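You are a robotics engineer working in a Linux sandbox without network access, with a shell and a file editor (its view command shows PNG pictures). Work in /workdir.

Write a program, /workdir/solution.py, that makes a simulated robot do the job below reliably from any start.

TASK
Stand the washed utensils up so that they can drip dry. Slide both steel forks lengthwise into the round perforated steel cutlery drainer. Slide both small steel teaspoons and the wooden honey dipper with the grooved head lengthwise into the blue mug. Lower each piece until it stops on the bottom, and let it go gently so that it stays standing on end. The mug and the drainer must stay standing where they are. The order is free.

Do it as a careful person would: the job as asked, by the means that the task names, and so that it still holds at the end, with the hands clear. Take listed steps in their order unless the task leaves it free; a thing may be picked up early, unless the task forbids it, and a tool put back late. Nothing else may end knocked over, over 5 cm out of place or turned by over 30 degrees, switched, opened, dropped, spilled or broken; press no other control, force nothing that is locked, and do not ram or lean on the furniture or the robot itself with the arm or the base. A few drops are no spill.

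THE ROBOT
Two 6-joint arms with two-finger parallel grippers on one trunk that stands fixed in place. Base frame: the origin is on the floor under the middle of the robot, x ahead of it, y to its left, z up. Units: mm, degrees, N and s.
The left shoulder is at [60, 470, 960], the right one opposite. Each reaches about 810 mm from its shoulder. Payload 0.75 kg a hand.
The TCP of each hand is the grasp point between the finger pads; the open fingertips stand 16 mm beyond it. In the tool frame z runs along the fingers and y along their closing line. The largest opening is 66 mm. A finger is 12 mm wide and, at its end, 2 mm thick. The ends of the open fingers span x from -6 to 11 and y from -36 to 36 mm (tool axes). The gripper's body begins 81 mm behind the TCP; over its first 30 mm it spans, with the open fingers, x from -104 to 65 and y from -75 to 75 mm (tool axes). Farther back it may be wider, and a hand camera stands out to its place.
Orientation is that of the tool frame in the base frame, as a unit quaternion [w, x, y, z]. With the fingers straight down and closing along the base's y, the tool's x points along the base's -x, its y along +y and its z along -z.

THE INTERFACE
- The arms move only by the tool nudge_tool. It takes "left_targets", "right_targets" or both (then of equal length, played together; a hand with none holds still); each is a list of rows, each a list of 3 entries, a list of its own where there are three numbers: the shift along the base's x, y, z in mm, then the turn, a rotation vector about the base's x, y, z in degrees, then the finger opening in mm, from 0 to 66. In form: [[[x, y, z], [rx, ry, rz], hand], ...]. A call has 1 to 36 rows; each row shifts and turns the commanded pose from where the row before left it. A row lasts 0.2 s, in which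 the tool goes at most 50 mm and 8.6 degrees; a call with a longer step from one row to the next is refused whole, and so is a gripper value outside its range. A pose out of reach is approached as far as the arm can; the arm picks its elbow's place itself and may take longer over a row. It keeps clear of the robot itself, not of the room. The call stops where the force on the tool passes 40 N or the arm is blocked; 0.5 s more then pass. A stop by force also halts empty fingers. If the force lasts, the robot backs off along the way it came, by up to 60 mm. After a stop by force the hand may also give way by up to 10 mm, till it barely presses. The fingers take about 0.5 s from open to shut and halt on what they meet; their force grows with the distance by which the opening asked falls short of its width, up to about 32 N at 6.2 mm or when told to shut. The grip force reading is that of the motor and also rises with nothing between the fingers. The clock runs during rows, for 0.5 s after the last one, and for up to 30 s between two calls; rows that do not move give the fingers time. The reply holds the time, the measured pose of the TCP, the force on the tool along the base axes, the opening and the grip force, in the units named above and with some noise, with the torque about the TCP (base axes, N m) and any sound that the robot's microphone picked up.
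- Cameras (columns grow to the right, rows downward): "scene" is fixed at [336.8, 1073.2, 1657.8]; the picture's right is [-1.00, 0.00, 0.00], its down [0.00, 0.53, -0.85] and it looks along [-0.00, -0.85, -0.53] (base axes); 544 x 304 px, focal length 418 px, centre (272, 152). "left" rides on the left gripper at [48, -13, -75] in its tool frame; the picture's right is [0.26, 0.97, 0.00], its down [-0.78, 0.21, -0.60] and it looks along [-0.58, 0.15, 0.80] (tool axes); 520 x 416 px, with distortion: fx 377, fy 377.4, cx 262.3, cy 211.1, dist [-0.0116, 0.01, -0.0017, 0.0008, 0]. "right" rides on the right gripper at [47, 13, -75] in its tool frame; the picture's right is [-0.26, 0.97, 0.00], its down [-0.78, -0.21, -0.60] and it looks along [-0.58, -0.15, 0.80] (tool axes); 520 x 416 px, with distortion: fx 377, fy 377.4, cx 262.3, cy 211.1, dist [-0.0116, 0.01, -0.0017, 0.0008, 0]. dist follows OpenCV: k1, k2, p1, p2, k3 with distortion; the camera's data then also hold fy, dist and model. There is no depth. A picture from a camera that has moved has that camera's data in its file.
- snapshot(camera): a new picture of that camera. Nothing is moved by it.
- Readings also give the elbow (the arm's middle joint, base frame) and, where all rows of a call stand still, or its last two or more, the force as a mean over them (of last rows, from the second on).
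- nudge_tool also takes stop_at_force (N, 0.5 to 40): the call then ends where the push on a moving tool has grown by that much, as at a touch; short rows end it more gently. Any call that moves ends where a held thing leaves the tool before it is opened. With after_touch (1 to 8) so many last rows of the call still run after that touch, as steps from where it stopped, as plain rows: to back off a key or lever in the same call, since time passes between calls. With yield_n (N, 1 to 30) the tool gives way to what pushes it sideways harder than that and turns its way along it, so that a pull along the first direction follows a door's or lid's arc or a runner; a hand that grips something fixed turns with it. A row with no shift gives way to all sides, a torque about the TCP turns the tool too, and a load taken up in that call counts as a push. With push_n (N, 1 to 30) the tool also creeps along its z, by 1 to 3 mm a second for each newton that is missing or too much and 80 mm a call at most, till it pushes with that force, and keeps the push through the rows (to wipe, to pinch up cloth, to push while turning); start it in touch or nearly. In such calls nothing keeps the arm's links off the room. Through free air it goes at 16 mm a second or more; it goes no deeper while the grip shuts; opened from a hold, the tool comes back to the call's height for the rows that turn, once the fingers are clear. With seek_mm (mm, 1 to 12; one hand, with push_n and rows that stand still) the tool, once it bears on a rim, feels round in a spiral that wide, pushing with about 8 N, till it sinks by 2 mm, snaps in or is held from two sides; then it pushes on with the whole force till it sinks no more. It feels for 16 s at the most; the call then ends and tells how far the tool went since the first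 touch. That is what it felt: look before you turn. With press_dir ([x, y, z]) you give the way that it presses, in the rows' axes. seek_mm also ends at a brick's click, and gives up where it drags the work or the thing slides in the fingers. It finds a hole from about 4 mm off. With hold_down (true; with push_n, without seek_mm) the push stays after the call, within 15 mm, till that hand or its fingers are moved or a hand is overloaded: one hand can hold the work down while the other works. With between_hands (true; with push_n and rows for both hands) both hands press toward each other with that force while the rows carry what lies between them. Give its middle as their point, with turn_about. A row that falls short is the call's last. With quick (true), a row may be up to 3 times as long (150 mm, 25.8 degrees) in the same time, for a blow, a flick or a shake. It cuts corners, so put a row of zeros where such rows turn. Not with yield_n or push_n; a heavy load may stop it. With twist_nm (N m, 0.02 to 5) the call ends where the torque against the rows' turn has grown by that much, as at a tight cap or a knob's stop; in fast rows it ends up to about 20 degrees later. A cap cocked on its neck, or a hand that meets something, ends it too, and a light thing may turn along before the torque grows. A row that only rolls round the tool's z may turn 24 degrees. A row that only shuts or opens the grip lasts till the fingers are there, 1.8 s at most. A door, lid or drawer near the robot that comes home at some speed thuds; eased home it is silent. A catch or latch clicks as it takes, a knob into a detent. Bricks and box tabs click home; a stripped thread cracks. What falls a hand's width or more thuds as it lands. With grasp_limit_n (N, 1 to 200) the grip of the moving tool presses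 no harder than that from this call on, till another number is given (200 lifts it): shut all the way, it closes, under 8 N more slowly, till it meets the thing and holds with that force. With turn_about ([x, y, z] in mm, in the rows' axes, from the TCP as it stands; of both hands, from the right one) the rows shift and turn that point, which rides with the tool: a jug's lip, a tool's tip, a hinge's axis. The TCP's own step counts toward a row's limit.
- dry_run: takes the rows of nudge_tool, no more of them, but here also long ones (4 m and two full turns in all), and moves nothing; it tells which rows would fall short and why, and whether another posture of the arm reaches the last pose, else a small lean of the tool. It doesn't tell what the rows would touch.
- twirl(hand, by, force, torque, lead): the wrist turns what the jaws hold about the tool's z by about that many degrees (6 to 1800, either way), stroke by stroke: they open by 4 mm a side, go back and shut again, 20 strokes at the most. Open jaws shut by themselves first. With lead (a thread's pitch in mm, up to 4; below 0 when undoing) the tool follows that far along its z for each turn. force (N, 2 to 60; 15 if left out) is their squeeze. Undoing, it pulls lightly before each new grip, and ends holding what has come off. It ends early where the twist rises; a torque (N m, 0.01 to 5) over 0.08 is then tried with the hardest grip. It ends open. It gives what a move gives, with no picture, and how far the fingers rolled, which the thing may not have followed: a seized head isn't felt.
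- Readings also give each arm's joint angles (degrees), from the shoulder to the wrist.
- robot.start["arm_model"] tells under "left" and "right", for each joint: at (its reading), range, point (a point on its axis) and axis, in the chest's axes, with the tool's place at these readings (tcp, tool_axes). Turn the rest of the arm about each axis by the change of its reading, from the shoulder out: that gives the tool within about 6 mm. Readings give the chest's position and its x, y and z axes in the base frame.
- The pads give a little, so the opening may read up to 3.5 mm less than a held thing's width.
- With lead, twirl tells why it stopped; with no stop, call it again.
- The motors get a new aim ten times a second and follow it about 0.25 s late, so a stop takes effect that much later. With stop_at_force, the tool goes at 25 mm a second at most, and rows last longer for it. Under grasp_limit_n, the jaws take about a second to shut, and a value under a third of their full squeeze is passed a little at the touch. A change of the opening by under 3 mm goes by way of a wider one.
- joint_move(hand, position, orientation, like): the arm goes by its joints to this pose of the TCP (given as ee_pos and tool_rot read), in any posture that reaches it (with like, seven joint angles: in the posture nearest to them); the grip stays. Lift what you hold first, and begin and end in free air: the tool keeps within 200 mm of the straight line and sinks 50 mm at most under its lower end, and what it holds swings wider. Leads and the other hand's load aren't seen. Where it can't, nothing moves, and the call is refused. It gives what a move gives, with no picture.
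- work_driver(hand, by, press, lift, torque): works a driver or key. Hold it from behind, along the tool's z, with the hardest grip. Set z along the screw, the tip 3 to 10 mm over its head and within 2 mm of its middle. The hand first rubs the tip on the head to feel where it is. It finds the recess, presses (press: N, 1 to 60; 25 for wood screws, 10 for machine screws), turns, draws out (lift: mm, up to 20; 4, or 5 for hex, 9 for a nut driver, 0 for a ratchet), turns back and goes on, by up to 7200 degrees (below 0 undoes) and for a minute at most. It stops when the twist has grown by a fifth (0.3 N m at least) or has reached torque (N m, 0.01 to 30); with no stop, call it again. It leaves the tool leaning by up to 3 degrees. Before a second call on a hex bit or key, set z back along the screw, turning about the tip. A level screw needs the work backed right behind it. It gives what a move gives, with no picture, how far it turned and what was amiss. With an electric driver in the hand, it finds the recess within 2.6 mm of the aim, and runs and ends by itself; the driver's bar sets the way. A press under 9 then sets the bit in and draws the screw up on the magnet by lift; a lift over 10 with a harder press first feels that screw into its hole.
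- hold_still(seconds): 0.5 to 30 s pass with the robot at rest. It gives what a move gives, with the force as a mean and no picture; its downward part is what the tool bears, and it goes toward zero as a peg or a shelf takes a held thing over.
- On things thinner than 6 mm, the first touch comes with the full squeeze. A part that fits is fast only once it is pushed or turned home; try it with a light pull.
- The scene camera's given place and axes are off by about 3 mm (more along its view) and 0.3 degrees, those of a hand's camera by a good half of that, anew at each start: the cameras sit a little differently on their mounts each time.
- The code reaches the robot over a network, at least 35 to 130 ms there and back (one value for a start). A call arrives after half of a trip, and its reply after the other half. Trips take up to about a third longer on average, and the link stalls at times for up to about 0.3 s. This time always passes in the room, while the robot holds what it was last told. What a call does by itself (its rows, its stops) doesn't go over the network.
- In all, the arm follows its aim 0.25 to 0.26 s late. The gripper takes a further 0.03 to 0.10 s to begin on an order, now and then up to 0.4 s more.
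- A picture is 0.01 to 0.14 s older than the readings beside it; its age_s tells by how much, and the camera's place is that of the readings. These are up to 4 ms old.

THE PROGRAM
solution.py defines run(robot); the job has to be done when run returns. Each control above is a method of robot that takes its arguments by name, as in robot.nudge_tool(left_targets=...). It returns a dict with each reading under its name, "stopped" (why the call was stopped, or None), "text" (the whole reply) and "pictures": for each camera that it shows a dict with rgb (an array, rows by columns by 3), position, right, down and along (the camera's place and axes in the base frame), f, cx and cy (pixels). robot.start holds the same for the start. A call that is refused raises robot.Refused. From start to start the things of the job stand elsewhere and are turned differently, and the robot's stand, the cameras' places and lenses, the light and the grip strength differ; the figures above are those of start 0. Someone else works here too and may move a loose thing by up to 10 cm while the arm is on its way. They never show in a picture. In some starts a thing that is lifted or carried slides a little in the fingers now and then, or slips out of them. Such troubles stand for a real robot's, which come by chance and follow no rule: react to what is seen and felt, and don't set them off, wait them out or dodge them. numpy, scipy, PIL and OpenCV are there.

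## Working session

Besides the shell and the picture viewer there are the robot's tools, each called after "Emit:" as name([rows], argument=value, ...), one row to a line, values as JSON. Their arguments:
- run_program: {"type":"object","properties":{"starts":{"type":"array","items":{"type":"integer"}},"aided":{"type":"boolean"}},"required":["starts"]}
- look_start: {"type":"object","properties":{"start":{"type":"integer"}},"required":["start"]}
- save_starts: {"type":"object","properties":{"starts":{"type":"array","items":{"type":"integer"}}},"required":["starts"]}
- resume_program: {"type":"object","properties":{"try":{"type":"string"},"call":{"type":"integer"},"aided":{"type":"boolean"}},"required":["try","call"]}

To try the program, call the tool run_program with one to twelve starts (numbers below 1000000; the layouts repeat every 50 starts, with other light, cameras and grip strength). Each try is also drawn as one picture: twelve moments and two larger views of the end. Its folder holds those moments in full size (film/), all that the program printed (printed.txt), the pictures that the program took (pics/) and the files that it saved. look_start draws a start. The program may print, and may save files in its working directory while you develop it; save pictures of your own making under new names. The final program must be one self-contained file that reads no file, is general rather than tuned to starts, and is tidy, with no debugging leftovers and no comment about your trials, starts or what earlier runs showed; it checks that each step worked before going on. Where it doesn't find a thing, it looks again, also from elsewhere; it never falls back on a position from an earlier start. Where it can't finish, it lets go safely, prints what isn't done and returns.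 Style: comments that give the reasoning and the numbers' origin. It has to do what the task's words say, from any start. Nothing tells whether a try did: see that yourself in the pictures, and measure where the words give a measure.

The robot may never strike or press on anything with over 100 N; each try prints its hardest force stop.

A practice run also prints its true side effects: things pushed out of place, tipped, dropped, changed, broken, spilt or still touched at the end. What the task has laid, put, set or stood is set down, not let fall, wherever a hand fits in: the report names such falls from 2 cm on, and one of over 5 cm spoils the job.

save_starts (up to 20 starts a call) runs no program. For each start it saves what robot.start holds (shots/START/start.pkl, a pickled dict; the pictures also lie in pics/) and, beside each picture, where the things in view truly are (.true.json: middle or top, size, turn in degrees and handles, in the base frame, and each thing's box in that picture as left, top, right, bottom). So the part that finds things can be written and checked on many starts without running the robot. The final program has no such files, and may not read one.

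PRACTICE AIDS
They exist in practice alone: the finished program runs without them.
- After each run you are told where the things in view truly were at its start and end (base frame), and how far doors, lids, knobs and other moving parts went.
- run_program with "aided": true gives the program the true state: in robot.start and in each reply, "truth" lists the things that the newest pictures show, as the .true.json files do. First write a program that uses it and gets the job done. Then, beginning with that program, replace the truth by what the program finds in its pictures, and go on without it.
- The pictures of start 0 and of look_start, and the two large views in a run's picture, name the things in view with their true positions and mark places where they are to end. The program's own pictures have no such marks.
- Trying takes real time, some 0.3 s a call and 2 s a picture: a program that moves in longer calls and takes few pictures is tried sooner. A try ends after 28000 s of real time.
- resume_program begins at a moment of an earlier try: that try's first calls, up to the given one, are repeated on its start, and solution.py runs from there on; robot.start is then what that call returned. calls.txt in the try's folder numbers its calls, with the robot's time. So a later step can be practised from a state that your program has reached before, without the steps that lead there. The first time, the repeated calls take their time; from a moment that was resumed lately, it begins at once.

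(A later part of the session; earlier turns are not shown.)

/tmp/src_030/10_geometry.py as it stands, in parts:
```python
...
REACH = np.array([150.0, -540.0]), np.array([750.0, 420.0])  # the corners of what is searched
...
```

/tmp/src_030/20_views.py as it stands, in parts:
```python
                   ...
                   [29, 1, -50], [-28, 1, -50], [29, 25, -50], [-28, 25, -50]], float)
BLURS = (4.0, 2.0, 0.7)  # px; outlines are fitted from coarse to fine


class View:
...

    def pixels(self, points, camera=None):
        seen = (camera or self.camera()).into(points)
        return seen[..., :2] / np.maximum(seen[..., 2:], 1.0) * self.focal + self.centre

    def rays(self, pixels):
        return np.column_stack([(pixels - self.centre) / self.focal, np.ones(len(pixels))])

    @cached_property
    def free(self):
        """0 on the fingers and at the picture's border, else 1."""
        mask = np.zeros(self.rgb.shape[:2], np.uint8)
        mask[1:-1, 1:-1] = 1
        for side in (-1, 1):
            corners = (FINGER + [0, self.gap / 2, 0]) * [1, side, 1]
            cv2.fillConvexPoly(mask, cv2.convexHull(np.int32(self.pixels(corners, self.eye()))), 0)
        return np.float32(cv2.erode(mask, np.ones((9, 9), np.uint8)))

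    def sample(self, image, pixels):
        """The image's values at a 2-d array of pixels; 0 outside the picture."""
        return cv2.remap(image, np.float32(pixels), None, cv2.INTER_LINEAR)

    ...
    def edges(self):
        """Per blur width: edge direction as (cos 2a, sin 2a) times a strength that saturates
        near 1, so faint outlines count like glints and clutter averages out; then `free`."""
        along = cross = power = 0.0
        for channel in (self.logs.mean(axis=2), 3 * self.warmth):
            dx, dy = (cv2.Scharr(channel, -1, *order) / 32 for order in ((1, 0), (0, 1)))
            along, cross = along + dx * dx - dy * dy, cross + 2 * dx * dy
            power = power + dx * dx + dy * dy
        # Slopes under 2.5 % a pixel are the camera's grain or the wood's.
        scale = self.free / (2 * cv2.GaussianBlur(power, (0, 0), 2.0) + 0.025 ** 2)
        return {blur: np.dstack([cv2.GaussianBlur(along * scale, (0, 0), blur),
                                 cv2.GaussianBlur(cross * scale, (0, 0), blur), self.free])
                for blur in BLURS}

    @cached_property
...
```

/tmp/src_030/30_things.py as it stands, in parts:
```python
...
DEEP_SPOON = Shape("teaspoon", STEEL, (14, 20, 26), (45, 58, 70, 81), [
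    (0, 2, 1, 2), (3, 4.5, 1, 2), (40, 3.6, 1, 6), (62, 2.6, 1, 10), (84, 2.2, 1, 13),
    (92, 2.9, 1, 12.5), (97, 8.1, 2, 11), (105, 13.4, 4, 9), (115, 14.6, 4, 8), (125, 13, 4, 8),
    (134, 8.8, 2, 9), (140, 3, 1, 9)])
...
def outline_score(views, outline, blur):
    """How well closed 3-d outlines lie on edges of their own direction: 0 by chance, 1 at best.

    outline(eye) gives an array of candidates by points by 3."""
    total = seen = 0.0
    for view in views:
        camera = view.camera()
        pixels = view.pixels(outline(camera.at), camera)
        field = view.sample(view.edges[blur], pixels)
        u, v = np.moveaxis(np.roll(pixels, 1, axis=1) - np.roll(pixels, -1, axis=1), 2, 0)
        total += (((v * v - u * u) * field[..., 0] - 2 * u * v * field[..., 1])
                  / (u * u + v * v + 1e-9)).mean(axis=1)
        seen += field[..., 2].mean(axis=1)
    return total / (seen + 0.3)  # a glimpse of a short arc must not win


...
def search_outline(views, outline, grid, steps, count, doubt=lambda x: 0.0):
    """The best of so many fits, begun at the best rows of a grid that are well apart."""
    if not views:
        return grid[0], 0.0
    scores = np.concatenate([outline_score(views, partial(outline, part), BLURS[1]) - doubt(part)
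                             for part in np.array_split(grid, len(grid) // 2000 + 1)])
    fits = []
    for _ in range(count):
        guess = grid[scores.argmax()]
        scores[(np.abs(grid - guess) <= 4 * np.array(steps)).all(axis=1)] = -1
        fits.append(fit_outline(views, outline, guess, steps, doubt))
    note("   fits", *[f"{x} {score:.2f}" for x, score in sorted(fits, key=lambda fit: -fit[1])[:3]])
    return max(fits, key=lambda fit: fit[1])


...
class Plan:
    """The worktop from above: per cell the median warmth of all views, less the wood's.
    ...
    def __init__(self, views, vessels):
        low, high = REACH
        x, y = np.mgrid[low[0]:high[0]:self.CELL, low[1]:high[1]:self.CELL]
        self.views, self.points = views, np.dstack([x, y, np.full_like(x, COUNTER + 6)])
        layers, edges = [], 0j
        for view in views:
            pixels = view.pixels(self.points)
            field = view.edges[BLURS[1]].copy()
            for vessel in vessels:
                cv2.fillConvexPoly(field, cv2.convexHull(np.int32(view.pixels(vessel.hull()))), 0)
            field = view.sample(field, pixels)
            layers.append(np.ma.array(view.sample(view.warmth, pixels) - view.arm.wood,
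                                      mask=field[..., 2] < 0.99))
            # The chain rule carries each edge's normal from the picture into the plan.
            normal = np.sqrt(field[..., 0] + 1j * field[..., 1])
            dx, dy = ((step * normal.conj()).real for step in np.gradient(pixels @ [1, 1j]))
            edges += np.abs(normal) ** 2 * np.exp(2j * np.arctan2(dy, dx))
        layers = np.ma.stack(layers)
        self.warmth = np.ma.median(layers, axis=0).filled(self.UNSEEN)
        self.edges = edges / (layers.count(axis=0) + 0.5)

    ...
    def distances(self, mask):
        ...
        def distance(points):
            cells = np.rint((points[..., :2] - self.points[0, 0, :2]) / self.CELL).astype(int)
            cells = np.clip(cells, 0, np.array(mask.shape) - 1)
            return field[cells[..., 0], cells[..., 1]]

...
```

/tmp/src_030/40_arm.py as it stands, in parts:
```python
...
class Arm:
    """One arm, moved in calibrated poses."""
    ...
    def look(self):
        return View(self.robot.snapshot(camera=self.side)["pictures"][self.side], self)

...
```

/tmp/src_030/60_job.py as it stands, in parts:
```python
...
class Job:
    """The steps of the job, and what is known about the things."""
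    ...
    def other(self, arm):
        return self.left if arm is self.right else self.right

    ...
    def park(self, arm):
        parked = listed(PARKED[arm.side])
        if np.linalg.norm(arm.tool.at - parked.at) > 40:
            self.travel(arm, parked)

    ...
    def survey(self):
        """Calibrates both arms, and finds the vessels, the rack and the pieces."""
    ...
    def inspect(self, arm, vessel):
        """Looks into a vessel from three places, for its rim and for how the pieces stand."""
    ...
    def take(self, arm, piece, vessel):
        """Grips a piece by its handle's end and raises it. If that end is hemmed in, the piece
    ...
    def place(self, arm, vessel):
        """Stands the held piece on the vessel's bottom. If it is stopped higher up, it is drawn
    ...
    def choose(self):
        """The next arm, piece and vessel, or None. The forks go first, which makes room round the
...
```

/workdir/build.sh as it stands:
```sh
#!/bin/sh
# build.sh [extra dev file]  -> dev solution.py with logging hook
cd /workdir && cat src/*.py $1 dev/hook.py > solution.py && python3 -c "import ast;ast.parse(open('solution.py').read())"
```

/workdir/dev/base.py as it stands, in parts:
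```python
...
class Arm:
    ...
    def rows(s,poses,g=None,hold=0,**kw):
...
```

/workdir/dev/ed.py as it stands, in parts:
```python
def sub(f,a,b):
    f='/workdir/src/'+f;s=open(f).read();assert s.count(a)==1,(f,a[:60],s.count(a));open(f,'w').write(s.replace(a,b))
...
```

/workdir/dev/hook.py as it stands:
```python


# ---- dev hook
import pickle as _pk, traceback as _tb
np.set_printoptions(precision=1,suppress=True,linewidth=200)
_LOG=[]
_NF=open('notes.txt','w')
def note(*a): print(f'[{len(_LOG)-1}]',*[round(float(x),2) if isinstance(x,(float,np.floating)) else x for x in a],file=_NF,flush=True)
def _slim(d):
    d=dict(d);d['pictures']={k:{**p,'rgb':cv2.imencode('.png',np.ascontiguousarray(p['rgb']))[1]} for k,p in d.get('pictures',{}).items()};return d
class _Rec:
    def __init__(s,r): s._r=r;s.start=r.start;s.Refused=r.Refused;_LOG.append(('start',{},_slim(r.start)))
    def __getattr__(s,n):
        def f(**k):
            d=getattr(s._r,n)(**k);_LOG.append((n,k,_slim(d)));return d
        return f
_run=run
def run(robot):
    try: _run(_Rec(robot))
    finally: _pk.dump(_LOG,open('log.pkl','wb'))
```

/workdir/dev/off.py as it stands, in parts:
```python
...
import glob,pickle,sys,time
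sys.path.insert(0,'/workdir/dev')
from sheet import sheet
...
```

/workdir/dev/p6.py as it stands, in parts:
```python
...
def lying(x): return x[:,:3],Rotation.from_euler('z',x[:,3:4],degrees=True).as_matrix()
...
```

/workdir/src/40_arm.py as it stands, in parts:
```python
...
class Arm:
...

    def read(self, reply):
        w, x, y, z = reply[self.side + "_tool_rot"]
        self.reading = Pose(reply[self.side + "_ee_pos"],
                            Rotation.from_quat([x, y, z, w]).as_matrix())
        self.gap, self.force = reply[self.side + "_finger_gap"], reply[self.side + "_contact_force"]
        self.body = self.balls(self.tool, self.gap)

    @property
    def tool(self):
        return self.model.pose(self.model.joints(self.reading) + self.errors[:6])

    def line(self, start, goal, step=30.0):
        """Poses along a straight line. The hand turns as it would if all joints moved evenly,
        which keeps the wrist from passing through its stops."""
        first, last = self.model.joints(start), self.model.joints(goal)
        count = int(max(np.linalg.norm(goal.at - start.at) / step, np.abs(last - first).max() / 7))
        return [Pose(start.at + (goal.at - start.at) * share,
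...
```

View /workdir/runs/034_start138/film.png

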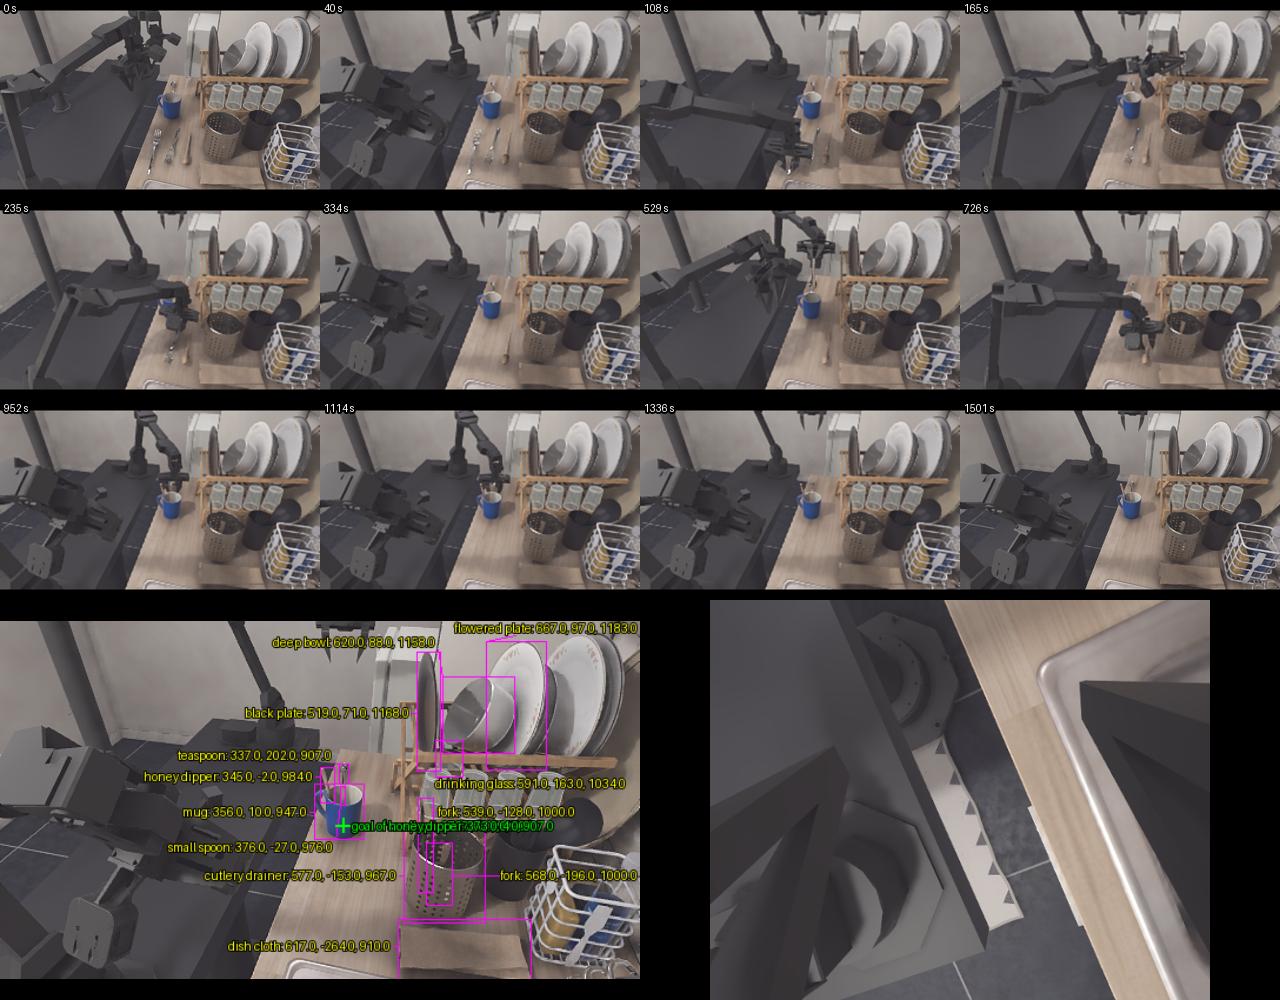

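```bash
cd /workdir/dev && cat > /tmp/e1.py <<'EOF'
import sys;sys.path.insert(0,'/workdir/dev')
from ed import *
sub('20_views.py','''BLURS = (4.0, 2.0, 0.7)  # px; outlines are fitted from coarse to fine
''','''BLURS = (4.0, 2.0, 0.7)  # px; outlines are fitted from coarse to fine
FULL = np.float32(4096)  # stands for 1 in the edge maps, which as 16-bit numbers take half the room
''')
sub('20_views.py','''    @cached_property
    def logs(self):''','''    @property
    def logs(self):''')
sub('20_views.py','''        return {blur: np.dstack([cv2.GaussianBlur(along * scale, (0, 0), blur),
                                 cv2.GaussianBlur(cross * scale, (0, 0), blur), self.free])
                for blur in BLURS}
''','''        field = np.dstack([along * scale, cross * scale])
        return {blur: np.int16(FULL * np.dstack([cv2.GaussianBlur(field, (0, 0), blur), self.free]))
                for blur in BLURS}
''')
sub('30_things.py','''        field = view.sample(view.edges[blur], pixels)
''','''        field = view.sample(view.edges[blur], pixels) / FULL
''')
sub('30_things.py','''            field = view.sample(field, pixels)
''','''            field = view.sample(field, pixels) / FULL
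''')
sub('30_things.py','len(grid) // 2000 + 1','len(grid) // 300 + 1')
sub('30_things.py','''(points[..., :2] - self.points[0, 0, :2]) / self.CELL)''','''(points[..., :2] - REACH[0]) / Plan.CELL)''')
EOF
python3 /tmp/e1.py && cd .. && grep -n "edges" src/*.py | cut -c1-140; timeout 550 python3 dev/mem.py 033:128 200
```

```text
src/20_views.py:70:    def edges(self):
src/20_views.py:108:        """A copy in which the edges on and within a closed 3-d outline are wiped out."""
src/20_views.py:113:        view.edges = {blur: field * np.dstack([keep, keep, self.free])
src/20_views.py:114:                      for blur, field in self.edges.items()}
src/20_views.py:118:        """A copy with only the edges that another picture from the same place lacks. Its camera
src/20_views.py:121:        view.edges = {blur: field - other.edges[blur] * np.float32([1, 1, 0])
src/20_views.py:122:                      for blur, field in self.edges.items()}
src/30_things.py:41:        """Spheres (x, y, z, radius) along both edges and the middle, for clearances."""
src/30_things.py:126:    """How well closed 3-d outlines lie on edges of their own direction: 0 by chance, 1 at best.
src/30_things.py:133:        field = view.sample(view.edges[blur], pixels) / FULL
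src/30_things.py:234:        layers, edges = [], 0j
src/30_things.py:237:            field = view.edges[BLURS[1]].copy()
src/30_things.py:246:            edges += np.abs(normal) ** 2 * np.exp(2j * np.arctan2(dy, dx))
src/30_things.py:249:        self.edges = edges / (layers.count(axis=0) + 0.5)
src/30_things.py:280:        """The few places where colour and edges fit a shape best, as (colour, middle, yaw)."""
src/30_things.py:281:        maps = np.float32([self.likeness(shape.warmth), self.edges.real, self.edges.imag])
src/30_things.py:286:            score = (colour + 5 * sum(edge)) * self.worktop  # blurred edges reach only 0.25
src/30_things.py:423:        """Refits the pieces, the plainest first; its edges then cannot be taken for another's."""
imports {'VmHWM': 81, 'VmRSS': 81, 'RssAnon': 39}
log {'VmHWM': 121, 'VmRSS': 120, 'RssAnon': 78} 432
calibration 3371 [ 0.2  0.1  0.2 -0.4 -1.5 -2.5 -0.6  0.1 -2.3 -0.  -0.  -0. ] [ 0.   0.   0.1 -0.5 -0.5 -0.3  2.2 -0.1  1.9  0.1  0.1  0. ]
found [('fork', np.float64(0.47), array([ 348.2, -279.1,  906.4])), ('honey dipper', np.float64(0.49), array([ 471.5, -226.5,  909.8])), ('teaspoon', np.float64(0.46), array([335. , 146.4, 907.6])), ('teaspoon', np.float64(0.46), array([410.4, 235.4, 902.6])), ('fork', np.float64(0.4), array([ 402. , -233.1,  906.6])), ('fork', np.float64(0.2), array([ 353.2, -405.5,  905.7]))]
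40 28s {'VmHWM': 362, 'VmRSS': 211, 'RssAnon': 156} off 0 ['attempt', 'inspect', 'views_of', 'follow']
68 7s {'VmHWM': 212, 'VmRSS': 212, 'RssAnon': 156} off 0 ['attempt', 'take', 'follow', 'send']
81 4s {'VmHWM': 231, 'VmRSS': 230, 'RssAnon': 175} off 0 ['attempt', 'place', 'poise', 'travel']
99 4s {'VmHWM': 232, 'VmRSS': 230, 'RssAnon': 175} off 0 ['attempt', 'place', 'poise', 'travel']
124 2s {'VmHWM': 232, 'VmRSS': 231, 'RssAnon': 176} off 0 ['attempt', 'take', 'pick', 'travel']
149 4s {'VmHWM': 231, 'VmRSS': 231, 'RssAnon': 176} off 0 ['attempt', 'take', 'follow', 'send']
162 5s {'VmHWM': 232, 'VmRSS': 232, 'RssAnon': 176} off 0 ['attempt', 'place', 'poise', 'travel']
188 9s {'VmHWM': 240, 'VmRSS': 240, 'RssAnon': 185} off 0 ['attempt', 'park', 'travel', 'follow']
```

```bash
cd /workdir && cat dev/x4.py | head -30; cat dev/q3.py; cat dev/n.sh; ls runs | tr '\n' ' ' | tail -c 1800; echo; grep -l "rolled over" runs/*/notes.txt runs/*/printed.txt
```

```text
def run(robot):
    "topple the first of each steel kind onto its face, then let the job recover"
    done = set(); real = Job.place
    def place(job, arm, vessel):
        shape = arm.held.shape
        if shape in done or shape is DIPPER: return real(job, arm, vessel)
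        done.add(shape)
        p = arm.held.moved(arm.tool); tip = p.spine[-1]; face = level(bearing(p.pose.axes[:, 2]))
        R = from_rotvec(14 * np.cross(UP, face))
        goal = Pose(tip + R @ (arm.tool.at - tip), R @ arm.tool.axes)
        goal = goal.shifted((COUNTER + 3 - arm.held.moved(goal).lowest()) * UP)
        arm.move(goal, step=8); arm.held = None; arm.set_fingers(30)
        raise Setback("toppled")
    Job.place = place
    job = Job(robot); job.work(); job.report()
"per-call pose + truth of named things: q3.py RUN from to name"
from rp import *
r=sys.argv[1];L=pickle.load(open(rundir(r)+'/log.pkl','rb'));A,V=rebuild(r);a=A['right'];T=None
for i in range(1,int(sys.argv[3])):
    n,k,d=L[i]
    if n!='snapshot':
        for b in A.values(): b.read(d)
        a=A['left' if 'left_targets' in k else 'right']
    if i<int(sys.argv[2]): continue
    h=min(A.values(),key=lambda b:b.gap);T=h.model.pose(h.model.joints(h.reading)+h.errors[:6])
    U=[t for t in d.get('truth') or [] if 'centre' in t and t['name'] in sys.argv[4:] and np.linalg.norm(T.at-t['centre'])<130]
    print(i,n[:4],k.get('camera',a.side)[0],T.at,'z',(T.axes[:,2]*100).round(),'gap',h.gap,*[(t['name'][:5],[int(x) for x in t['centre']],int(t['yaw']),t['tilt'],T.into(t['centre']).round().tolist()) for t in U],d.get('stopped') or '')
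#!/bin/sh
# n.sh RUN:START [regex to keep]  -> condensed notes
grep -E "${2:-=====|SETBACK|BLOCKED|watched|stance|grasp|spot|gap|calib}" /workdir/runs/$(echo $1 | sed 's/:/_start/')/notes.txt | sed -e 's/  */ /g; s/np.float64//g; s/array//g; s/\[ /[/g; s/ \]/]/g; s/; the commanded.*one//' | cut -c1-${3:-130}
002_start1 005_start0 006_start0 006_start100 006_start50 007_start0 008_start100 009_start11 009_start13 009_start15 009_start2 009_start22 009_start25 009_start3 009_start4 009_start8 009_start9 010_start0 011_start0 011_start1 012_start0 012_start1 012_start2 012_start3 013_start10 013_start5 013_start6 013_start7 014_start2 015_start10 015_start5 015_start6 015_start7 016_start12 016_start14 016_start16 016_start6 017_start10 017_start12 017_start14 017_start33 017_start47 017_start6 018_start33 018_start6 019_start17 019_start18 019_start19 019_start20 019_start21 019_start23 019_start24 019_start6 020_start20 020_start21 020_start23 020_start26 020_start27 020_start28 020_start29 020_start30 021_start19 021_start20 021_start28 022_start31 022_start32 022_start34 022_start35 022_start36 022_start37 022_start38 022_start39 023_start23 023_start29 023_start40 023_start41 023_start42 023_start43 023_start45 023_start46 023_start48 024_start34 024_start38 024_start41 025_start2 025_start20 025_start43 025_start44 025_start45 025_start46 025_start49 025_start9 026_start43 026_start51 026_start53 026_start81 026_start82 026_start9 026_start94 026_start99 027_start57 027_start62 027_start65 027_start73 027_start83 027_start89 027_start97 027_start99 028_start99 029_start62 030_start52 030_start54 030_start55 030_start58 030_start60 030_start65 030_start89 030_start99 031_start106 031_start111 031_start113 031_start114 031_start116 031_start117 031_start118 031_start200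 032_start119 032_start121 032_start122 032_start124 032_start125 032_start126 032_start127 032_start128 033_start106 033_start121 033_start126 033_start128 034_start129 034_start130 034_start134 034_start135 034_start136 034_start137 034_start138 034_start140 034_start141 034_start142 
runs/034_start138/printed.txt
```

```bash
cd /workdir
cat > dev/x5.py <<'EOF'

def run(robot):
    "deep spoon only"
    job = Job(robot); job.survey()
    job.lying = [p for p in job.lying if p.shape is DEEP_SPOON]
    arm, piece, vessel = job.choose()
    real = Arm.send
    def send(arm, rows):
        n = 4 if arm.held else 36
        for i in range(0, len(rows), n):
            real(arm, rows[i:i + n])
            if arm.gap < 31 and (arm.held or arm.gap < 25): arm.look()
    Arm.send = send
    job.lying.remove(piece); job.park(job.other(arm))
    try: job.take(arm, piece, vessel)
    except Setback as s: print(s)
    Arm.send = real
    try: job.place(arm, vessel); job.inspect(arm, vessel)
    except Setback as s: print(s)
EOF
./build.sh dev/x5.py
```

```text
(no output)
```

Emit:
run_program(starts=[138], aided=true)

```text
start 138: the program ran to its end; ended at 189 s after 125 calls; force stops 0; side effects: none; picture: runs/035_start138/film.png
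truly, at the start (base frame, mm): fork middle [350.0, -221.0, 911.0], turned 94.0 degrees; fork middle [415.0, -177.0, 911.0], turned -94.0 degrees; teaspoon middle [347.0, 199.0, 907.0], turned 102.0 degrees; small spoon middle [409.0, 284.0, 902.0], turned 0.0 degrees; honey dipper middle [469.0, -178.0, 909.0], turned 0.0 degrees; mug middle [356.0, 10.0, 947.0], turned 161.0 degrees; black plate middle [519.0, 71.0, 1168.0], turned -80.0 degrees; drinking glass middle [555.0, -3.0, 1034.0], turned -89.0 degrees; drinking glass middle [591.0, 163.0, 1034.0], turned -10.0 degrees; cutlery drainer middle [577.0, -153.0, 967.0], turned 92.0 degrees; deep bowl middle [620.0, 88.0, 1158.0], turned -77.0 degrees; drinking glass middle [623.0, 9.0, 1034.0], turned -69.0 degrees; bamboo dish rack middle [651.0, 94.0, 1021.0], turned -80.0 degrees; flowered plate middle [667.0, 97.0, 1183.0], turned -77.0 degrees; grey-rimmed plate middle [695.0, 106.0, 1158.0], turned -78.0 degrees; drinking glass middle [692.0, 22.0, 1034.0], turned -51.0 degrees
truly, at the end (base frame, mm): fork middle [350.0, -221.0, 911.0], turned 94.0 degrees; fork middle [415.0, -177.0, 911.0], turned -94.0 degrees; teaspoon middle [376.0, -25.0, 975.0], turned 92.0 degrees; mug top [373.0, 4.0, 907.0], turned 161.0 degrees; small spoon middle [409.0, 284.0, 902.0], turned 0.0 degrees; honey dipper middle [469.0, -178.0, 909.0], turned 0.0 degrees; mug middle [356.0, 10.0, 947.0], turned 161.0 degrees; black plate middle [519.0, 71.0, 1168.0], turned -80.0 degrees; drinking glass middle [555.0, -3.0, 1034.0], turned -89.0 degrees; drinking glass middle [591.0, 163.0, 1034.0], turned -10.0 degrees; deep bowl middle [620.0, 88.0, 1158.0], turned -77.0 degrees; drinking glass middle [623.0, 9.0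, 1034.0], turned -69.0 degrees; bamboo dish rack middle [651.0, 94.0, 1021.0], turned -80.0 degrees; flowered plate middle [667.0, 97.0, 1183.0], turned -77.0 degrees; cutlery drainer middle [577.0, -153.0, 967.0], turned 92.0 degrees; grey-rimmed plate middle [695.0, 106.0, 1158.0], turned -78.0 degrees
truly, parts that move: tap spout turns from -15 (shut) to 50 (open) degrees: 0 at the start, 0 to 0 on the way, 0 at the end
```

```bash
cd /workdir/dev && cat ../runs/035_start138/printed.txt; ./n.sh 035:138 '.' 150 | grep -v fits | grep -v down; python3 q3.py 035:138 48 85 teaspoon
```

```text
[39] calibration 2921 [1.4 0.5 -0.7 -2.6 -2.4 5.5 1.5 0.8 4.3 0.1 0. 0.] [-0.6 -0.1 0.3 -0.1 -0.3 -0.7 -1. 2.3 2. 0. 0. 0.]
[39] rack 241.24 11.96 [491. 72. 906.]
[39] found [('honey dipper', (0.52), ([476. , -174.1, 909.3])), ('teaspoon', (0.53), ([349.1, 202.8, 908.5])), ('fork', (0.45), ([358. , -219. , 906.3
[39] grasp teaspoon 14 0 0 20.36 0.0
[41] refit 0.37 [0.2 0.8 0.]
[43] refit 0.37 [0.4 1.3 0.]
[51] sink [12.5 8.8 6. 4.5 2.6 -0.9 -0.9 -1.] [1.5 0.6 -1.] 4.02
[63] tap 0.0 [1. 1.1 -0.9]
[75] tap 0.0 [0.8 1.2 -0.7]
[77] gap 8.4 8.45
[77] stance -1 0 300 0 15 [3.9 -6.8 0.] 7.5 480.54 14.27 23.89 3.25
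[77] raising -1 -260 40 1 [90. 0. 0.] 273.62
[77] stance 1 -84 0 0 12 [1.3 -12.1 0.] 11.36 484.27 13.5 27.77 0.93
[77] raising 1 -20 -40 1 [90. 0. 0.] 54.69
[87] stance 1.0 -84 0 0 12 [1.3 -12.1 0.] 11.36 484.27 13.5 27.77 0.56
[91] looked right [-238.2 -21.6 98.1] 0.0
[95] looked right [-154.9 -192.2 110.7] 0.0
[99] watched 2 [-0.2 -2.9 -0.] 0.3 [3.3 -0. 0.9]
[99] stance 1.0 -84 0 0 12 [1.3 -12.1 0.] 11.36 484.27 10.76 28.04 0.45
[114] sink [10.9 8.6 5.3 4. 2.5 1.8 1.7] [0. -0. 1.7] 5.79
[121] looked left [10.7 42.7 206.7] 0.0
[123] looked left [-51.1 -21.4 195.] 0.0
[125] looked left [-81.2 73.5 187.] 0.0
[125] inspected mug [377.9 8. 995.8] 165.0 [('teaspoon', 0.33, ([3.9, -28.9, -20.7]))]
48 nudg l [362.2 151.1 919.2] z [  -0.   -0. -100.] gap 30.0 ('teasp', [347, 199, 907], 102, 0, [-50.0, 4.0, 12.0]) 
49 nudg l [362.7 150.7 915.7] z [  -0.   -0. -100.] gap 30.0 ('teasp', [347, 199, 907], 102, 0, [-51.0, 4.0, 9.0]) 
50 nudg l [362.9 150.7 915.7] z [  -0.   -0. -100.] gap 30.0 ('teasp', [347, 199, 907], 102, 0, [-51.0, 4.0, 9.0]) 
51 nudg l [363.  150.8 915.6] z [   0.   -0. -100.] gap 30.0 ('teasp', [347, 199, 907], 102, 0, [-51.0, 5.0, 8.0]) 
52 nudg l [363.1 150.8 915.7] z [   0.   -0. -100.] gap 30.2 ('teasp', [347, 199, 907], 102, 0, [-51.0, 5.0, 9.0]) 
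53 nudg l [363.  150.9 915.7] z [   0.   -0. -100.] gap 30.2 ('teasp', [347, 199, 907], 102, 0, [-51.0, 5.0, 9.0]) 
54 nudg l [362.9 150.8 915.7] z [   0.   -0. -100.] gap 30.2 ('teasp', [347, 199, 907], 102, 0, [-51.0, 5.0, 9.0]) 
55 nudg l [362.9 150.8 915.7] z [   0.   -0. -100.] gap 30.2 ('teasp', [347, 199, 907], 102, 0, [-51.0, 5.0, 9.0]) 
56 nudg l [362.4 151.2 915.8] z [  -0.    0. -100.] gap 20.4 ('teasp', [347, 199, 907], 102, 0, [-50.0, 4.0, 9.0]) 
57 snap l [362.4 151.2 915.8] z [  -0.    0. -100.] gap 20.4 ('teasp', [347, 199, 907], 102, 0, [-50.0, 4.0, 9.0]) 
58 nudg l [362.7 151.2 915.7] z [  -0.    0. -100.] gap 19.9 ('teasp', [347, 199, 907], 102, 0, [-50.0, 4.0, 9.0]) 
59 snap l [362.7 151.2 915.7] z [  -0.    0. -100.] gap 19.9 ('teasp', [347, 199, 907], 102, 0, [-50.0, 4.0, 9.0]) 
60 nudg l [362.7 151.2 915.7] z [  -0.    0. -100.] gap 19.9 ('teasp', [347, 199, 907], 102, 0, [-50.0, 4.0, 9.0]) 
61 snap l [362.7 151.2 915.7] z [  -0.    0. -100.] gap 19.9 ('teasp', [347, 199, 907], 102, 0, [-50.0, 4.0, 9.0]) 
62 nudg l [362.5 151.2 915.7] z [  -0.    0. -100.] gap 20.2 ('teasp', [347, 199, 907], 102, 0, [-50.0, 4.0, 9.0]) 
63 snap l [362.5 151.2 915.7] z [  -0.    0. -100.] gap 20.2 ('teasp', [347, 199, 907], 102, 0, [-50.0, 4.0, 9.0]) 
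64 nudg l [362.7 151.2 915.8] z [  -0.    0. -100.] gap 12.7 ('teasp', [347, 199, 907], 102, 0, [-50.0, 4.0, 9.0]) 
65 snap l [362.7 151.2 915.8] z [  -0.    0. -100.] gap 12.7 ('teasp', [347, 199, 907], 102, 0, [-50.0, 4.0, 9.0]) 
66 nudg l [362.8 151.2 915.7] z [   0.   -0. -100.] gap 12.5 ('teasp', [347, 199, 907], 102, 0, [-50.0, 4.0, 9.0]) 
67 snap l [362.8 151.2 915.7] z [   0.   -0. -100.] gap 12.5 ('teasp', [347, 199, 907], 102, 0, [-50.0, 4.0, 9.0]) 
68 nudg l [362.8 151.2 915.8] z [   0.   -0. -100.] gap 12.5 ('teasp', [347, 199, 907], 102, 0, [-50.0, 4.0, 9.0]) 
69 snap l [362.8 151.2 915.8] z [   0.   -0. -100.] gap 12.5 ('teasp', [347, 199, 907], 102, 0, [-50.0, 4.0, 9.0]) 
70 nudg l [362.7 151.2 915.8] z [   0.   -0. -100.] gap 12.5 ('teasp', [347, 199, 907], 102, 0, [-50.0, 4.0, 9.0]) 
71 snap l [362.7 151.2 915.8] z [   0.   -0. -100.] gap 12.5 ('teasp', [347, 199, 907], 102, 0, [-50.0, 4.0, 9.0]) 
72 nudg l [362.7 151.2 915.8] z [   0.   -0. -100.] gap 12.5 ('teasp', [347, 199, 907], 102, 0, [-50.0, 4.0, 9.0]) 
73 snap l [362.7 151.2 915.8] z [   0.   -0. -100.] gap 12.5 ('teasp', [347, 199, 907], 102, 0, [-50.0, 4.0, 9.0]) 
74 nudg l [362.3 151.3 915.9] z [  -0.    0. -100.] gap 12.2 ('teasp', [347, 199, 907], 102, 0, [-50.0, 4.0, 9.0]) 
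75 snap l [362.3 151.3 915.9] z [  -0.    0. -100.] gap 12.2 ('teasp', [347, 199, 907], 102, 0, [-50.0, 4.0, 9.0]) 
76 nudg l [362.4 151.  915.7] z [  -0.   -0. -100.] gap 8.4 ('teasp', [347, 199, 907], 102, 0, [-50.0, 4.0, 9.0]) 
77 snap l [362.4 151.  915.7] z [  -0.   -0. -100.] gap 8.4 ('teasp', [347, 199, 907], 102, 0, [-50.0, 4.0, 9.0]) 
78 nudg l [371.6 156.9 959.2] z [ 22. -34. -91.] gap 8.2 ('teasp', [364, 199, 933], 97, 23, [-49.0, 3.0, 8.0]) 
79 snap l [371.6 156.9 959.2] z [ 22. -34. -91.] gap 8.2 ('teasp', [365, 199, 933], 97, 23, [-49.0, 2.0, 8.0]) 
80 nudg l [ 381.7  185.4 1000.4] z [ 37. -64. -67.] gap 8.2 ('teasp', [381, 215, 960], 91, 46, [-49.0, 2.0, 8.0]) 
81 snap l [ 381.7  185.4 1000.4] z [ 37. -64. -67.] gap 8.2 ('teasp', [381, 215, 960], 92, 46, [-49.0, 2.0, 8.0]) 
82 nudg l [ 395.9  225.3 1034.2] z [ 48. -81. -35.] gap 8.4 ('teasp', [401, 232, 983], 82, 72, [-50.0, 3.0, 15.0]) 
83 snap l [ 395.9  225.3 1034.2] z [ 48. -81. -35.] gap 8.4 ('teasp', [401, 233, 983], 82, 73, [-50.0, 3.0, 14.0]) 
84 nudg l [ 417.5  272.3 1071.7] z [ 55. -83.  -3.] gap 8.4 ('teasp', [423, 259, 1020], -30, 92, [-51.0, 4.0, 15.0]) 
```

```bash
cd /workdir && ls runs/034_start138/pics/*.png | xargs -n1 basename | sed 's/_left.png/l/; s/_right.png/r/' | tr '\n' ' '; echo; ls runs/034_start138/film; cat dev/sheet.py
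```

```text
000l 000r 000_scene.png 003r 006r 008r 011r 013r 015r 018r 020r 022r 026l 028l 031l 033l 036l 038l 040l 042l 045l 049r 051r 053r 056r 058r 089l 091l 094l 096l 124r 127r 129r 133r 135r 164l 166l 168l 170l 197r 199r 201r 205l 207l 209l 211l 213l 256r 258r 261r 263r 265r 267r 269r 271r 273r 277l 279l 281l 283l 285l 287l 289l 291l 293l 296l 298l 300l 302l 304l 333r 335r 337r 339r 363l 365l 368l 370l 372l 410r 413r 415r 417r 419r 421r 423r 425r 427r 430l 432l 434l 437l 439l 441l 443l 445l 447l 450r 452r 454r 456r 458r 495r 497r 520l 522l 524l 526l 551r 553r 556r 560l 562l 564l 566l 568l 605r 607r 609r 611r 613r 615r 617r 619r 621r 624l 626l 628l 631l 633l 635l 637l 639l 641l 643l 645l 647l 649l 651l 691r 693r 695r 697r 699r 701r 703r 705r 707r 710l 712l 714l 716l 718l 720l 722l 724l 726l 730r 732r 734r 736r 738r 740r 742r 744r 746r 749l 751l 753l 755l 757l 759l 761l 763l 765l 769r 771r 773r 775r 777r 779r 781r 783r 785r 788l 790l 792l 794l 796l 798l 800l 802l 804l 808r 810r 812r 814r 816r 818r 820r 822r 824r 827l 829l 831l 833l 835l 837l 839l 841l 843l 
00_0s.png
01_40s.png
02_108s.png
03_165s.png
04_235s.png
05_334s.png
06_529s.png
07_726s.png
08_952s.png
09_1114s.png
10_1336s.png
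11_1501s.png
import cv2,numpy as np,sys,glob
def sheet(ims,out,cols=4,scale=1.,labels=None):
    H=max(i.shape[0] for i in ims);W=max(i.shape[1] for i in ims);o=[]
    for k,i in enumerate(ims):
        c=np.zeros((H,W,3),np.uint8);c[:i.shape[0],:i.shape[1]]=i if i.ndim==3 else i[...,None]
        if scale!=1:c=cv2.resize(c,None,fx=scale,fy=scale,interpolation=cv2.INTER_AREA if scale<1 else cv2.INTER_CUBIC)
        if labels: cv2.putText(c,str(labels[k]),(3,14),0,.45,(0,255,255),1)
        o.append(c)
    while len(o)%cols:o.append(o[0]*0)
    cv2.imwrite(out,np.vstack([np.hstack(o[i:i+cols]) for i in range(0,len(o),cols)]))
if __name__=='__main__':
    f=sys.argv[3:];sheet([cv2.imread(x) for x in f],'/workdir/v/a.png',int(sys.argv[1]),float(sys.argv[2]),[x.split('/')[-1] for x in f])
```

```bash
cd /workdir && awk '$1>=170 && $1<=225 {printf "%s:%s%s ", $1,$2,substr($4,1,1)}' runs/034_start138/calls.txt; echo; awk '$1>=340 && $1<=385 {printf "%s:%s%s ", $1,$2,substr($4,1,1)}' runs/034_start138/calls.txt; cat dev/mkx.py
```

```text
170:319.7s 171:321.5n 172:321.6s 173:333.8n 174:337.4n 175:337.5s 176:339.7n 177:339.8s 178:341.9n 179:341.9s 180:344.7n 181:344.7s 182:346.3n 183:346.4s 184:347.6n 185:348.8n 186:349.8n 187:350.8n 188:351.8n 189:352.7n 190:353.7n 191:354.7n 192:355.8n 193:357.0n 194:358.2n 195:359.4n 196:360.5n 197:361.9n 198:363.0n 199:364.2n 200:365.4n 201:366.6n 202:367.7n 203:368.9n 204:370.1n 205:371.2n 206:372.6n 207:381.1n 208:385.2n 209:386.2n 210:387.2n 211:388.1n 212:389.1n 213:390.1n 214:391.1n 215:392.1n 216:393.2n 217:394.5n 218:395.6n 219:397.8n 220:399.7n 221:402.7n 222:407.2n 223:407.2s 224:409.9n 225:410.0s 
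340:603.6n 341:604.8n 342:606.0n 343:607.1n 344:608.3n 345:609.5n 346:610.7n 347:611.8n 348:613.0n 349:614.4n 350:615.5n 351:616.7n 352:617.9n 353:619.0n 354:620.4n 355:628.8n 356:632.8n 357:633.8n 358:634.8n 359:635.7n 360:636.7n 361:637.7n 362:638.6n 363:639.6n 364:640.8n 365:642.6n 366:644.3n 367:647.3n 368:651.8n 369:651.8s 370:654.5n 371:654.6s 372:656.7n 373:656.8s 374:661.8n 375:661.8s 376:663.9n 377:664.0s 378:666.0n 379:666.1s 380:667.6n 381:667.7s 382:669.6n 383:669.6s 384:671.8n 385:671.9s "mkx.py RUN call chunk -> /workdir/solution.py replaying that call's rows in chunks, with truth"
import pickle,sys,glob
d=sorted(glob.glob('/workdir/runs/'+sys.argv[1].replace(':','_start')))[-1]
L=pickle.load(open(d+'/log.pkl','rb'));(key,rows),=L[int(sys.argv[2])][1].items()
open('/workdir/solution.py','w').write(f'''
import numpy as np
from scipy.spatial.transform import Rotation
ROWS={rows!r}
def run(robot):
    h={key[:-8]!r};n={int(sys.argv[3])}
    def show(i,d):
        w,x,y,z=d[h+"_tool_rot"];R=Rotation.from_quat([x,y,z,w]).as_matrix();p=np.array(d[h+"_ee_pos"])
        T=[t for t in d["truth"] if t["name"] in("fork","teaspoon","small spoon") and "centre" in t]
        t=min(T,key=lambda t:np.linalg.norm((t["centre"]-p)@R-[-70,0,5]))
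        print(i,p,d[h+"_finger_gap"],d[h+"_contact_force"],((t["centre"]-p)@R).round(1),t["tilt"],round(np.degrees(np.arccos(-R[2,2]))),t["yaw"],t["foot_top_z"][0],d["stopped"] or "")
    show(-1,robot.start)
    for i in range(0,len(ROWS),n):
        show(i,robot.nudge_tool(**{{h+"_targets":ROWS[i:i+n]}}))
''')
```

```bash
cd /workdir; cat > solution.py <<'EOF'
import numpy as np
from scipy.spatial.transform import Rotation
def run(robot):
    h='left'
    def show(i,d):
        w,x,y,z=d[h+"_tool_rot"];R=Rotation.from_quat([x,y,z,w]).as_matrix();p=np.array(d[h+"_ee_pos"])
        T=[t for t in d.get("truth",[]) if t["name"]=="teaspoon" and "centre" in t]
        print(i,p,R[:,2].round(2),R[:,1].round(2),'gap',d[h+"_finger_gap"],d[h+"_gripper_force"],d[h+"_contact_force"],[(((t["centre"]-p)@R).round(1),t["tilt"],t["yaw"]) for t in T],d.get("stopped") or "")
    show(-1,robot.start)
    for i in range(2): show(i,robot.nudge_tool(left_targets=[[[0,0,0],[0,0,0],0]]*3))
    for i in range(5): show(i,robot.nudge_tool(left_targets=[[[0,0,4],[0,0,0],0]]))
    robot.snapshot(camera='left')
EOF
```

```text
(no output)
```

Emit:
resume_program(try="034_start138", call=206, aided=true)

```text
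start 138: the program ran to its end; ended at 379 s after 8 calls; force stops 0; side effects: teaspoon is still touched; picture: runs/036_start138/film.png
truly, at the start (base frame, mm): fork middle [350.0, -221.0, 911.0], turned 94.0 degrees; fork middle [415.0, -177.0, 911.0], turned -94.0 degrees; teaspoon middle [347.0, 199.0, 907.0], turned 102.0 degrees; small spoon middle [409.0, 284.0, 902.0], turned 0.0 degrees; honey dipper middle [469.0, -178.0, 909.0], turned 0.0 degrees; mug middle [356.0, 10.0, 947.0], turned 161.0 degrees; black plate middle [519.0, 71.0, 1168.0], turned -80.0 degrees; drinking glass middle [555.0, -3.0, 1034.0], turned -89.0 degrees; drinking glass middle [591.0, 163.0, 1034.0], turned -10.0 degrees; cutlery drainer middle [577.0, -153.0, 967.0], turned 92.0 degrees; deep bowl middle [620.0, 88.0, 1158.0], turned -77.0 degrees; drinking glass middle [623.0, 9.0, 1034.0], turned -69.0 degrees; bamboo dish rack middle [651.0, 94.0, 1021.0], turned -80.0 degrees; flowered plate middle [667.0, 97.0, 1183.0], turned -77.0 degrees; grey-rimmed plate middle [695.0, 106.0, 1158.0], turned -78.0 degrees; drinking glass middle [692.0, 22.0, 1034.0], turned -51.0 degrees
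truly, at the end (base frame, mm): fork middle [539.0, -128.0, 1000.0], turned -31.0 degrees; fork middle [568.0, -196.0, 1000.0], turned 82.0 degrees; teaspoon middle [349.0, 202.0, 920.0], turned 101.0 degrees; small spoon middle [409.0, 284.0, 902.0], turned 0.0 degrees; honey dipper middle [469.0, -178.0, 909.0], turned 0.0 degrees; mug middle [356.0, 10.0, 947.0], turned 161.0 degrees; drinking glass middle [591.0, 163.0, 1034.0], turned -10.0 degrees; drinking glass middle [555.0, -3.0, 1034.0], turned -89.0 degrees; black plate middle [519.0, 71.0, 1168.0], turned -80.0 degrees; bamboo dish rack middle [651.0, 94.0, 1021.0], turned -80.0 degrees; drinking glass middle [623.0, 9.0, 1034.0], turned -69.0 degrees; deep bowl middle [620.0, 88.0, 1158.0], turned -77.0 degrees; cutlery drainer middle [577.0, -153.0, 967.0], turned 91.0 degrees; drinking glass middle [692.0, 22.0, 1034.0], turned -51.0 degrees; flowered plate middle [667.0, 97.0, 1183.0], turned -77.0 degrees; grey-rimmed plate middle [695.0, 106.0, 1158.0], turned -78.0 degrees
truly, parts that move: tap spout turns from -15 (shut) to 50 (open) degrees: 0 at the start, 0 to 0 on the way, 0 at the end
-1 [356.1 145.8 916.5] [ 0.  0. -1.] [-0.97 -0.23 -0.  ] gap 7.9 22.3 [-2.5, 2.8, 2.8] [(array([-54.1,  -2.3,   9.7]), 21, 102.0)] 
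0 [356.2 145.8 916.5] [ 0.  0. -1.] [-0.97 -0.23 -0.  ] gap 7.9 21.9 [-2.8, 3.1, 2.4] [(array([-54.1,  -2.2,   9.7]), 21, 102.0)] 
1 [356.2 145.8 916.5] [ 0.  0. -1.] [-0.97 -0.23 -0.  ] gap 7.9 21.9 [-3.3, 3.0, 1.0] [(array([-53.9,  -3.2,   9.7]), 21, 102.0)] 
0 [355.4 146.9 916.8] [-0.    0.01 -1.  ] [-0.97 -0.23  0.  ] gap 1.7 21.7 [-8.7, 8.7, -4.4] [(array([-53.8,  -7.1,   5.4]), 93, 102.0)] 
1 [354.8 147.7 918.3] [-0.01  0.02 -1.  ] [-0.97 -0.23  0.  ] gap 1.7 22.2 [-6.9, 8.1, -4.6] [(array([-53.8,  -7.8,   6.3]), 93, 102.0)] 
2 [354.7 148.  920.2] [-0.01  0.02 -1.  ] [-0.97 -0.23  0.01] gap 1.7 22.1 [-7.4, 6.0, -5.6] [(array([-53.7,  -6.9,   6.5]), 93, 101.0)] 
3 [355.1 147.5 923.5] [-0.01  0.02 -1.  ] [-0.97 -0.23  0.01] gap 1.7 22.4 [-4.7, 4.6, -6.6] [(array([-54.1,  -7.6,   6.9]), 93, 102.0)] 
4 [354.8 148.  925.3] [-0.02  0.03 -1.  ] [-0.97 -0.23  0.01] gap 1.7 22.3 [-3.9, 4.0, -6.8] [(array([-53.7,  -6.8,   6.9]), 93, 101.0)]
```

Emit:
resume_program(try="034_start138", call=207, aided=true)

```text
start 138: the program ran to its end; ended at 387 s after 8 calls; force stops 0; side effects: teaspoon is still touched; picture: runs/037_start138/film.png
truly, at the start (base frame, mm): fork middle [350.0, -221.0, 911.0], turned 94.0 degrees; fork middle [415.0, -177.0, 911.0], turned -94.0 degrees; teaspoon middle [347.0, 199.0, 907.0], turned 102.0 degrees; small spoon middle [409.0, 284.0, 902.0], turned 0.0 degrees; honey dipper middle [469.0, -178.0, 909.0], turned 0.0 degrees; mug middle [356.0, 10.0, 947.0], turned 161.0 degrees; black plate middle [519.0, 71.0, 1168.0], turned -80.0 degrees; drinking glass middle [555.0, -3.0, 1034.0], turned -89.0 degrees; drinking glass middle [591.0, 163.0, 1034.0], turned -10.0 degrees; cutlery drainer middle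 [577.0, -153.0, 967.0], turned 92.0 degrees; deep bowl middle [620.0, 88.0, 1158.0], turned -77.0 degrees; drinking glass middle [623.0, 9.0, 1034.0], turned -69.0 degrees; bamboo dish rack middle [651.0, 94.0, 1021.0], turned -80.0 degrees; flowered plate middle [667.0, 97.0, 1183.0], turned -77.0 degrees; grey-rimmed plate middle [695.0, 106.0, 1158.0], turned -78.0 degrees; drinking glass middle [692.0, 22.0, 1034.0], turned -51.0 degrees
truly, at the end (base frame, mm): fork middle [539.0, -128.0, 1000.0], turned -31.0 degrees; fork middle [568.0, -196.0, 1000.0], turned 82.0 degrees; teaspoon middle [420.0, 128.0, 1016.0], turned 106.0 degrees; small spoon middle [409.0, 284.0, 902.0], turned 0.0 degrees; honey dipper middle [469.0, -178.0, 909.0], turned 0.0 degrees; black plate middle [519.0, 71.0, 1168.0], turned -80.0 degrees; mug middle [356.0, 10.0, 947.0], turned 161.0 degrees; drinking glass middle [591.0, 163.0, 1034.0], turned -10.0 degrees; drinking glass middle [555.0, -3.0, 1034.0], turned -89.0 degrees; deep bowl middle [620.0, 88.0, 1158.0], turned -77.0 degrees; drinking glass middle [623.0, 9.0, 1034.0], turned -69.0 degrees; bamboo dish rack middle [651.0, 94.0, 1021.0], turned -80.0 degrees; flowered plate middle [667.0, 97.0, 1183.0], turned -77.0 degrees; grey-rimmed plate middle [695.0, 106.0, 1158.0], turned -78.0 degrees; drinking glass middle [692.0, 22.0, 1034.0], turned -51.0 degrees; cutlery drainer middle [577.0, -153.0, 967.0], turned 91.0 degrees
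-1 [ 409.3  130.4 1072.7] [ 0.55 -0.83 -0.03] [-0.84 -0.55 -0.01] gap 1.7 22.2 [1.1, -2.1, 7.8] [(array([-55.5,  -7.1,   9.5]), 88, 76.0)] 
0 [ 409.3  130.5 1072.4] [ 0.55 -0.83 -0.03] [-0.84 -0.55 -0.01] gap 1.7 22.3 [0.0, -2.2, 7.2] [(array([-55.2,  -7.1,   9.6]), 88, 78.0)] 
1 [ 409.2  130.6 1072.2] [ 0.55 -0.83 -0.03] [-0.84 -0.55 -0.01] gap 1.7 22.0 [0.2, -1.7, 6.0] [(array([-56. ,  -7.2,   9.9]), 88, 79.0)] 
0 [ 409.9  131.  1070.5] [ 0.55 -0.83 -0.04] [-0.83 -0.55 -0.  ] gap 1.7 21.9 [-1.7, 1.2, -2.2] [(array([-55.2,  -7.2,   9.3]), 88, 88.0)] 
1 [ 409.4  131.  1067.9] [ 0.55 -0.83 -0.05] [-0.83 -0.55  0.  ] gap 1.7 21.9 [-2.4, 2.6, -5.6] [(array([-55.5,  -7. ,   9.7]), 89, 98.0)] 
2 [ 409.9  130.7 1067.5] [ 0.55 -0.83 -0.06] [-0.83 -0.55  0.01] gap 1.7 22.1 [-1.9, 0.6, -9.9] [(array([-56. ,  -7. ,   9.9]), 89, 104.0)] 
3 [ 410.4  129.9 1068.5] [ 0.55 -0.83 -0.07] [-0.83 -0.55  0.01] gap 1.7 22.4 [0.8, -1.0, -11.3] [(array([-55. ,  -7.2,   9.1]), 89, 107.0)] 
4 [ 411.2  129.4 1072.1] [ 0.55 -0.83 -0.06] [-0.83 -0.55  0.01] gap 1.7 22.3 [0.5, 0.2, -10.5] [(array([-55.5,  -7.1,   9.6]), 89, 106.0)]
```

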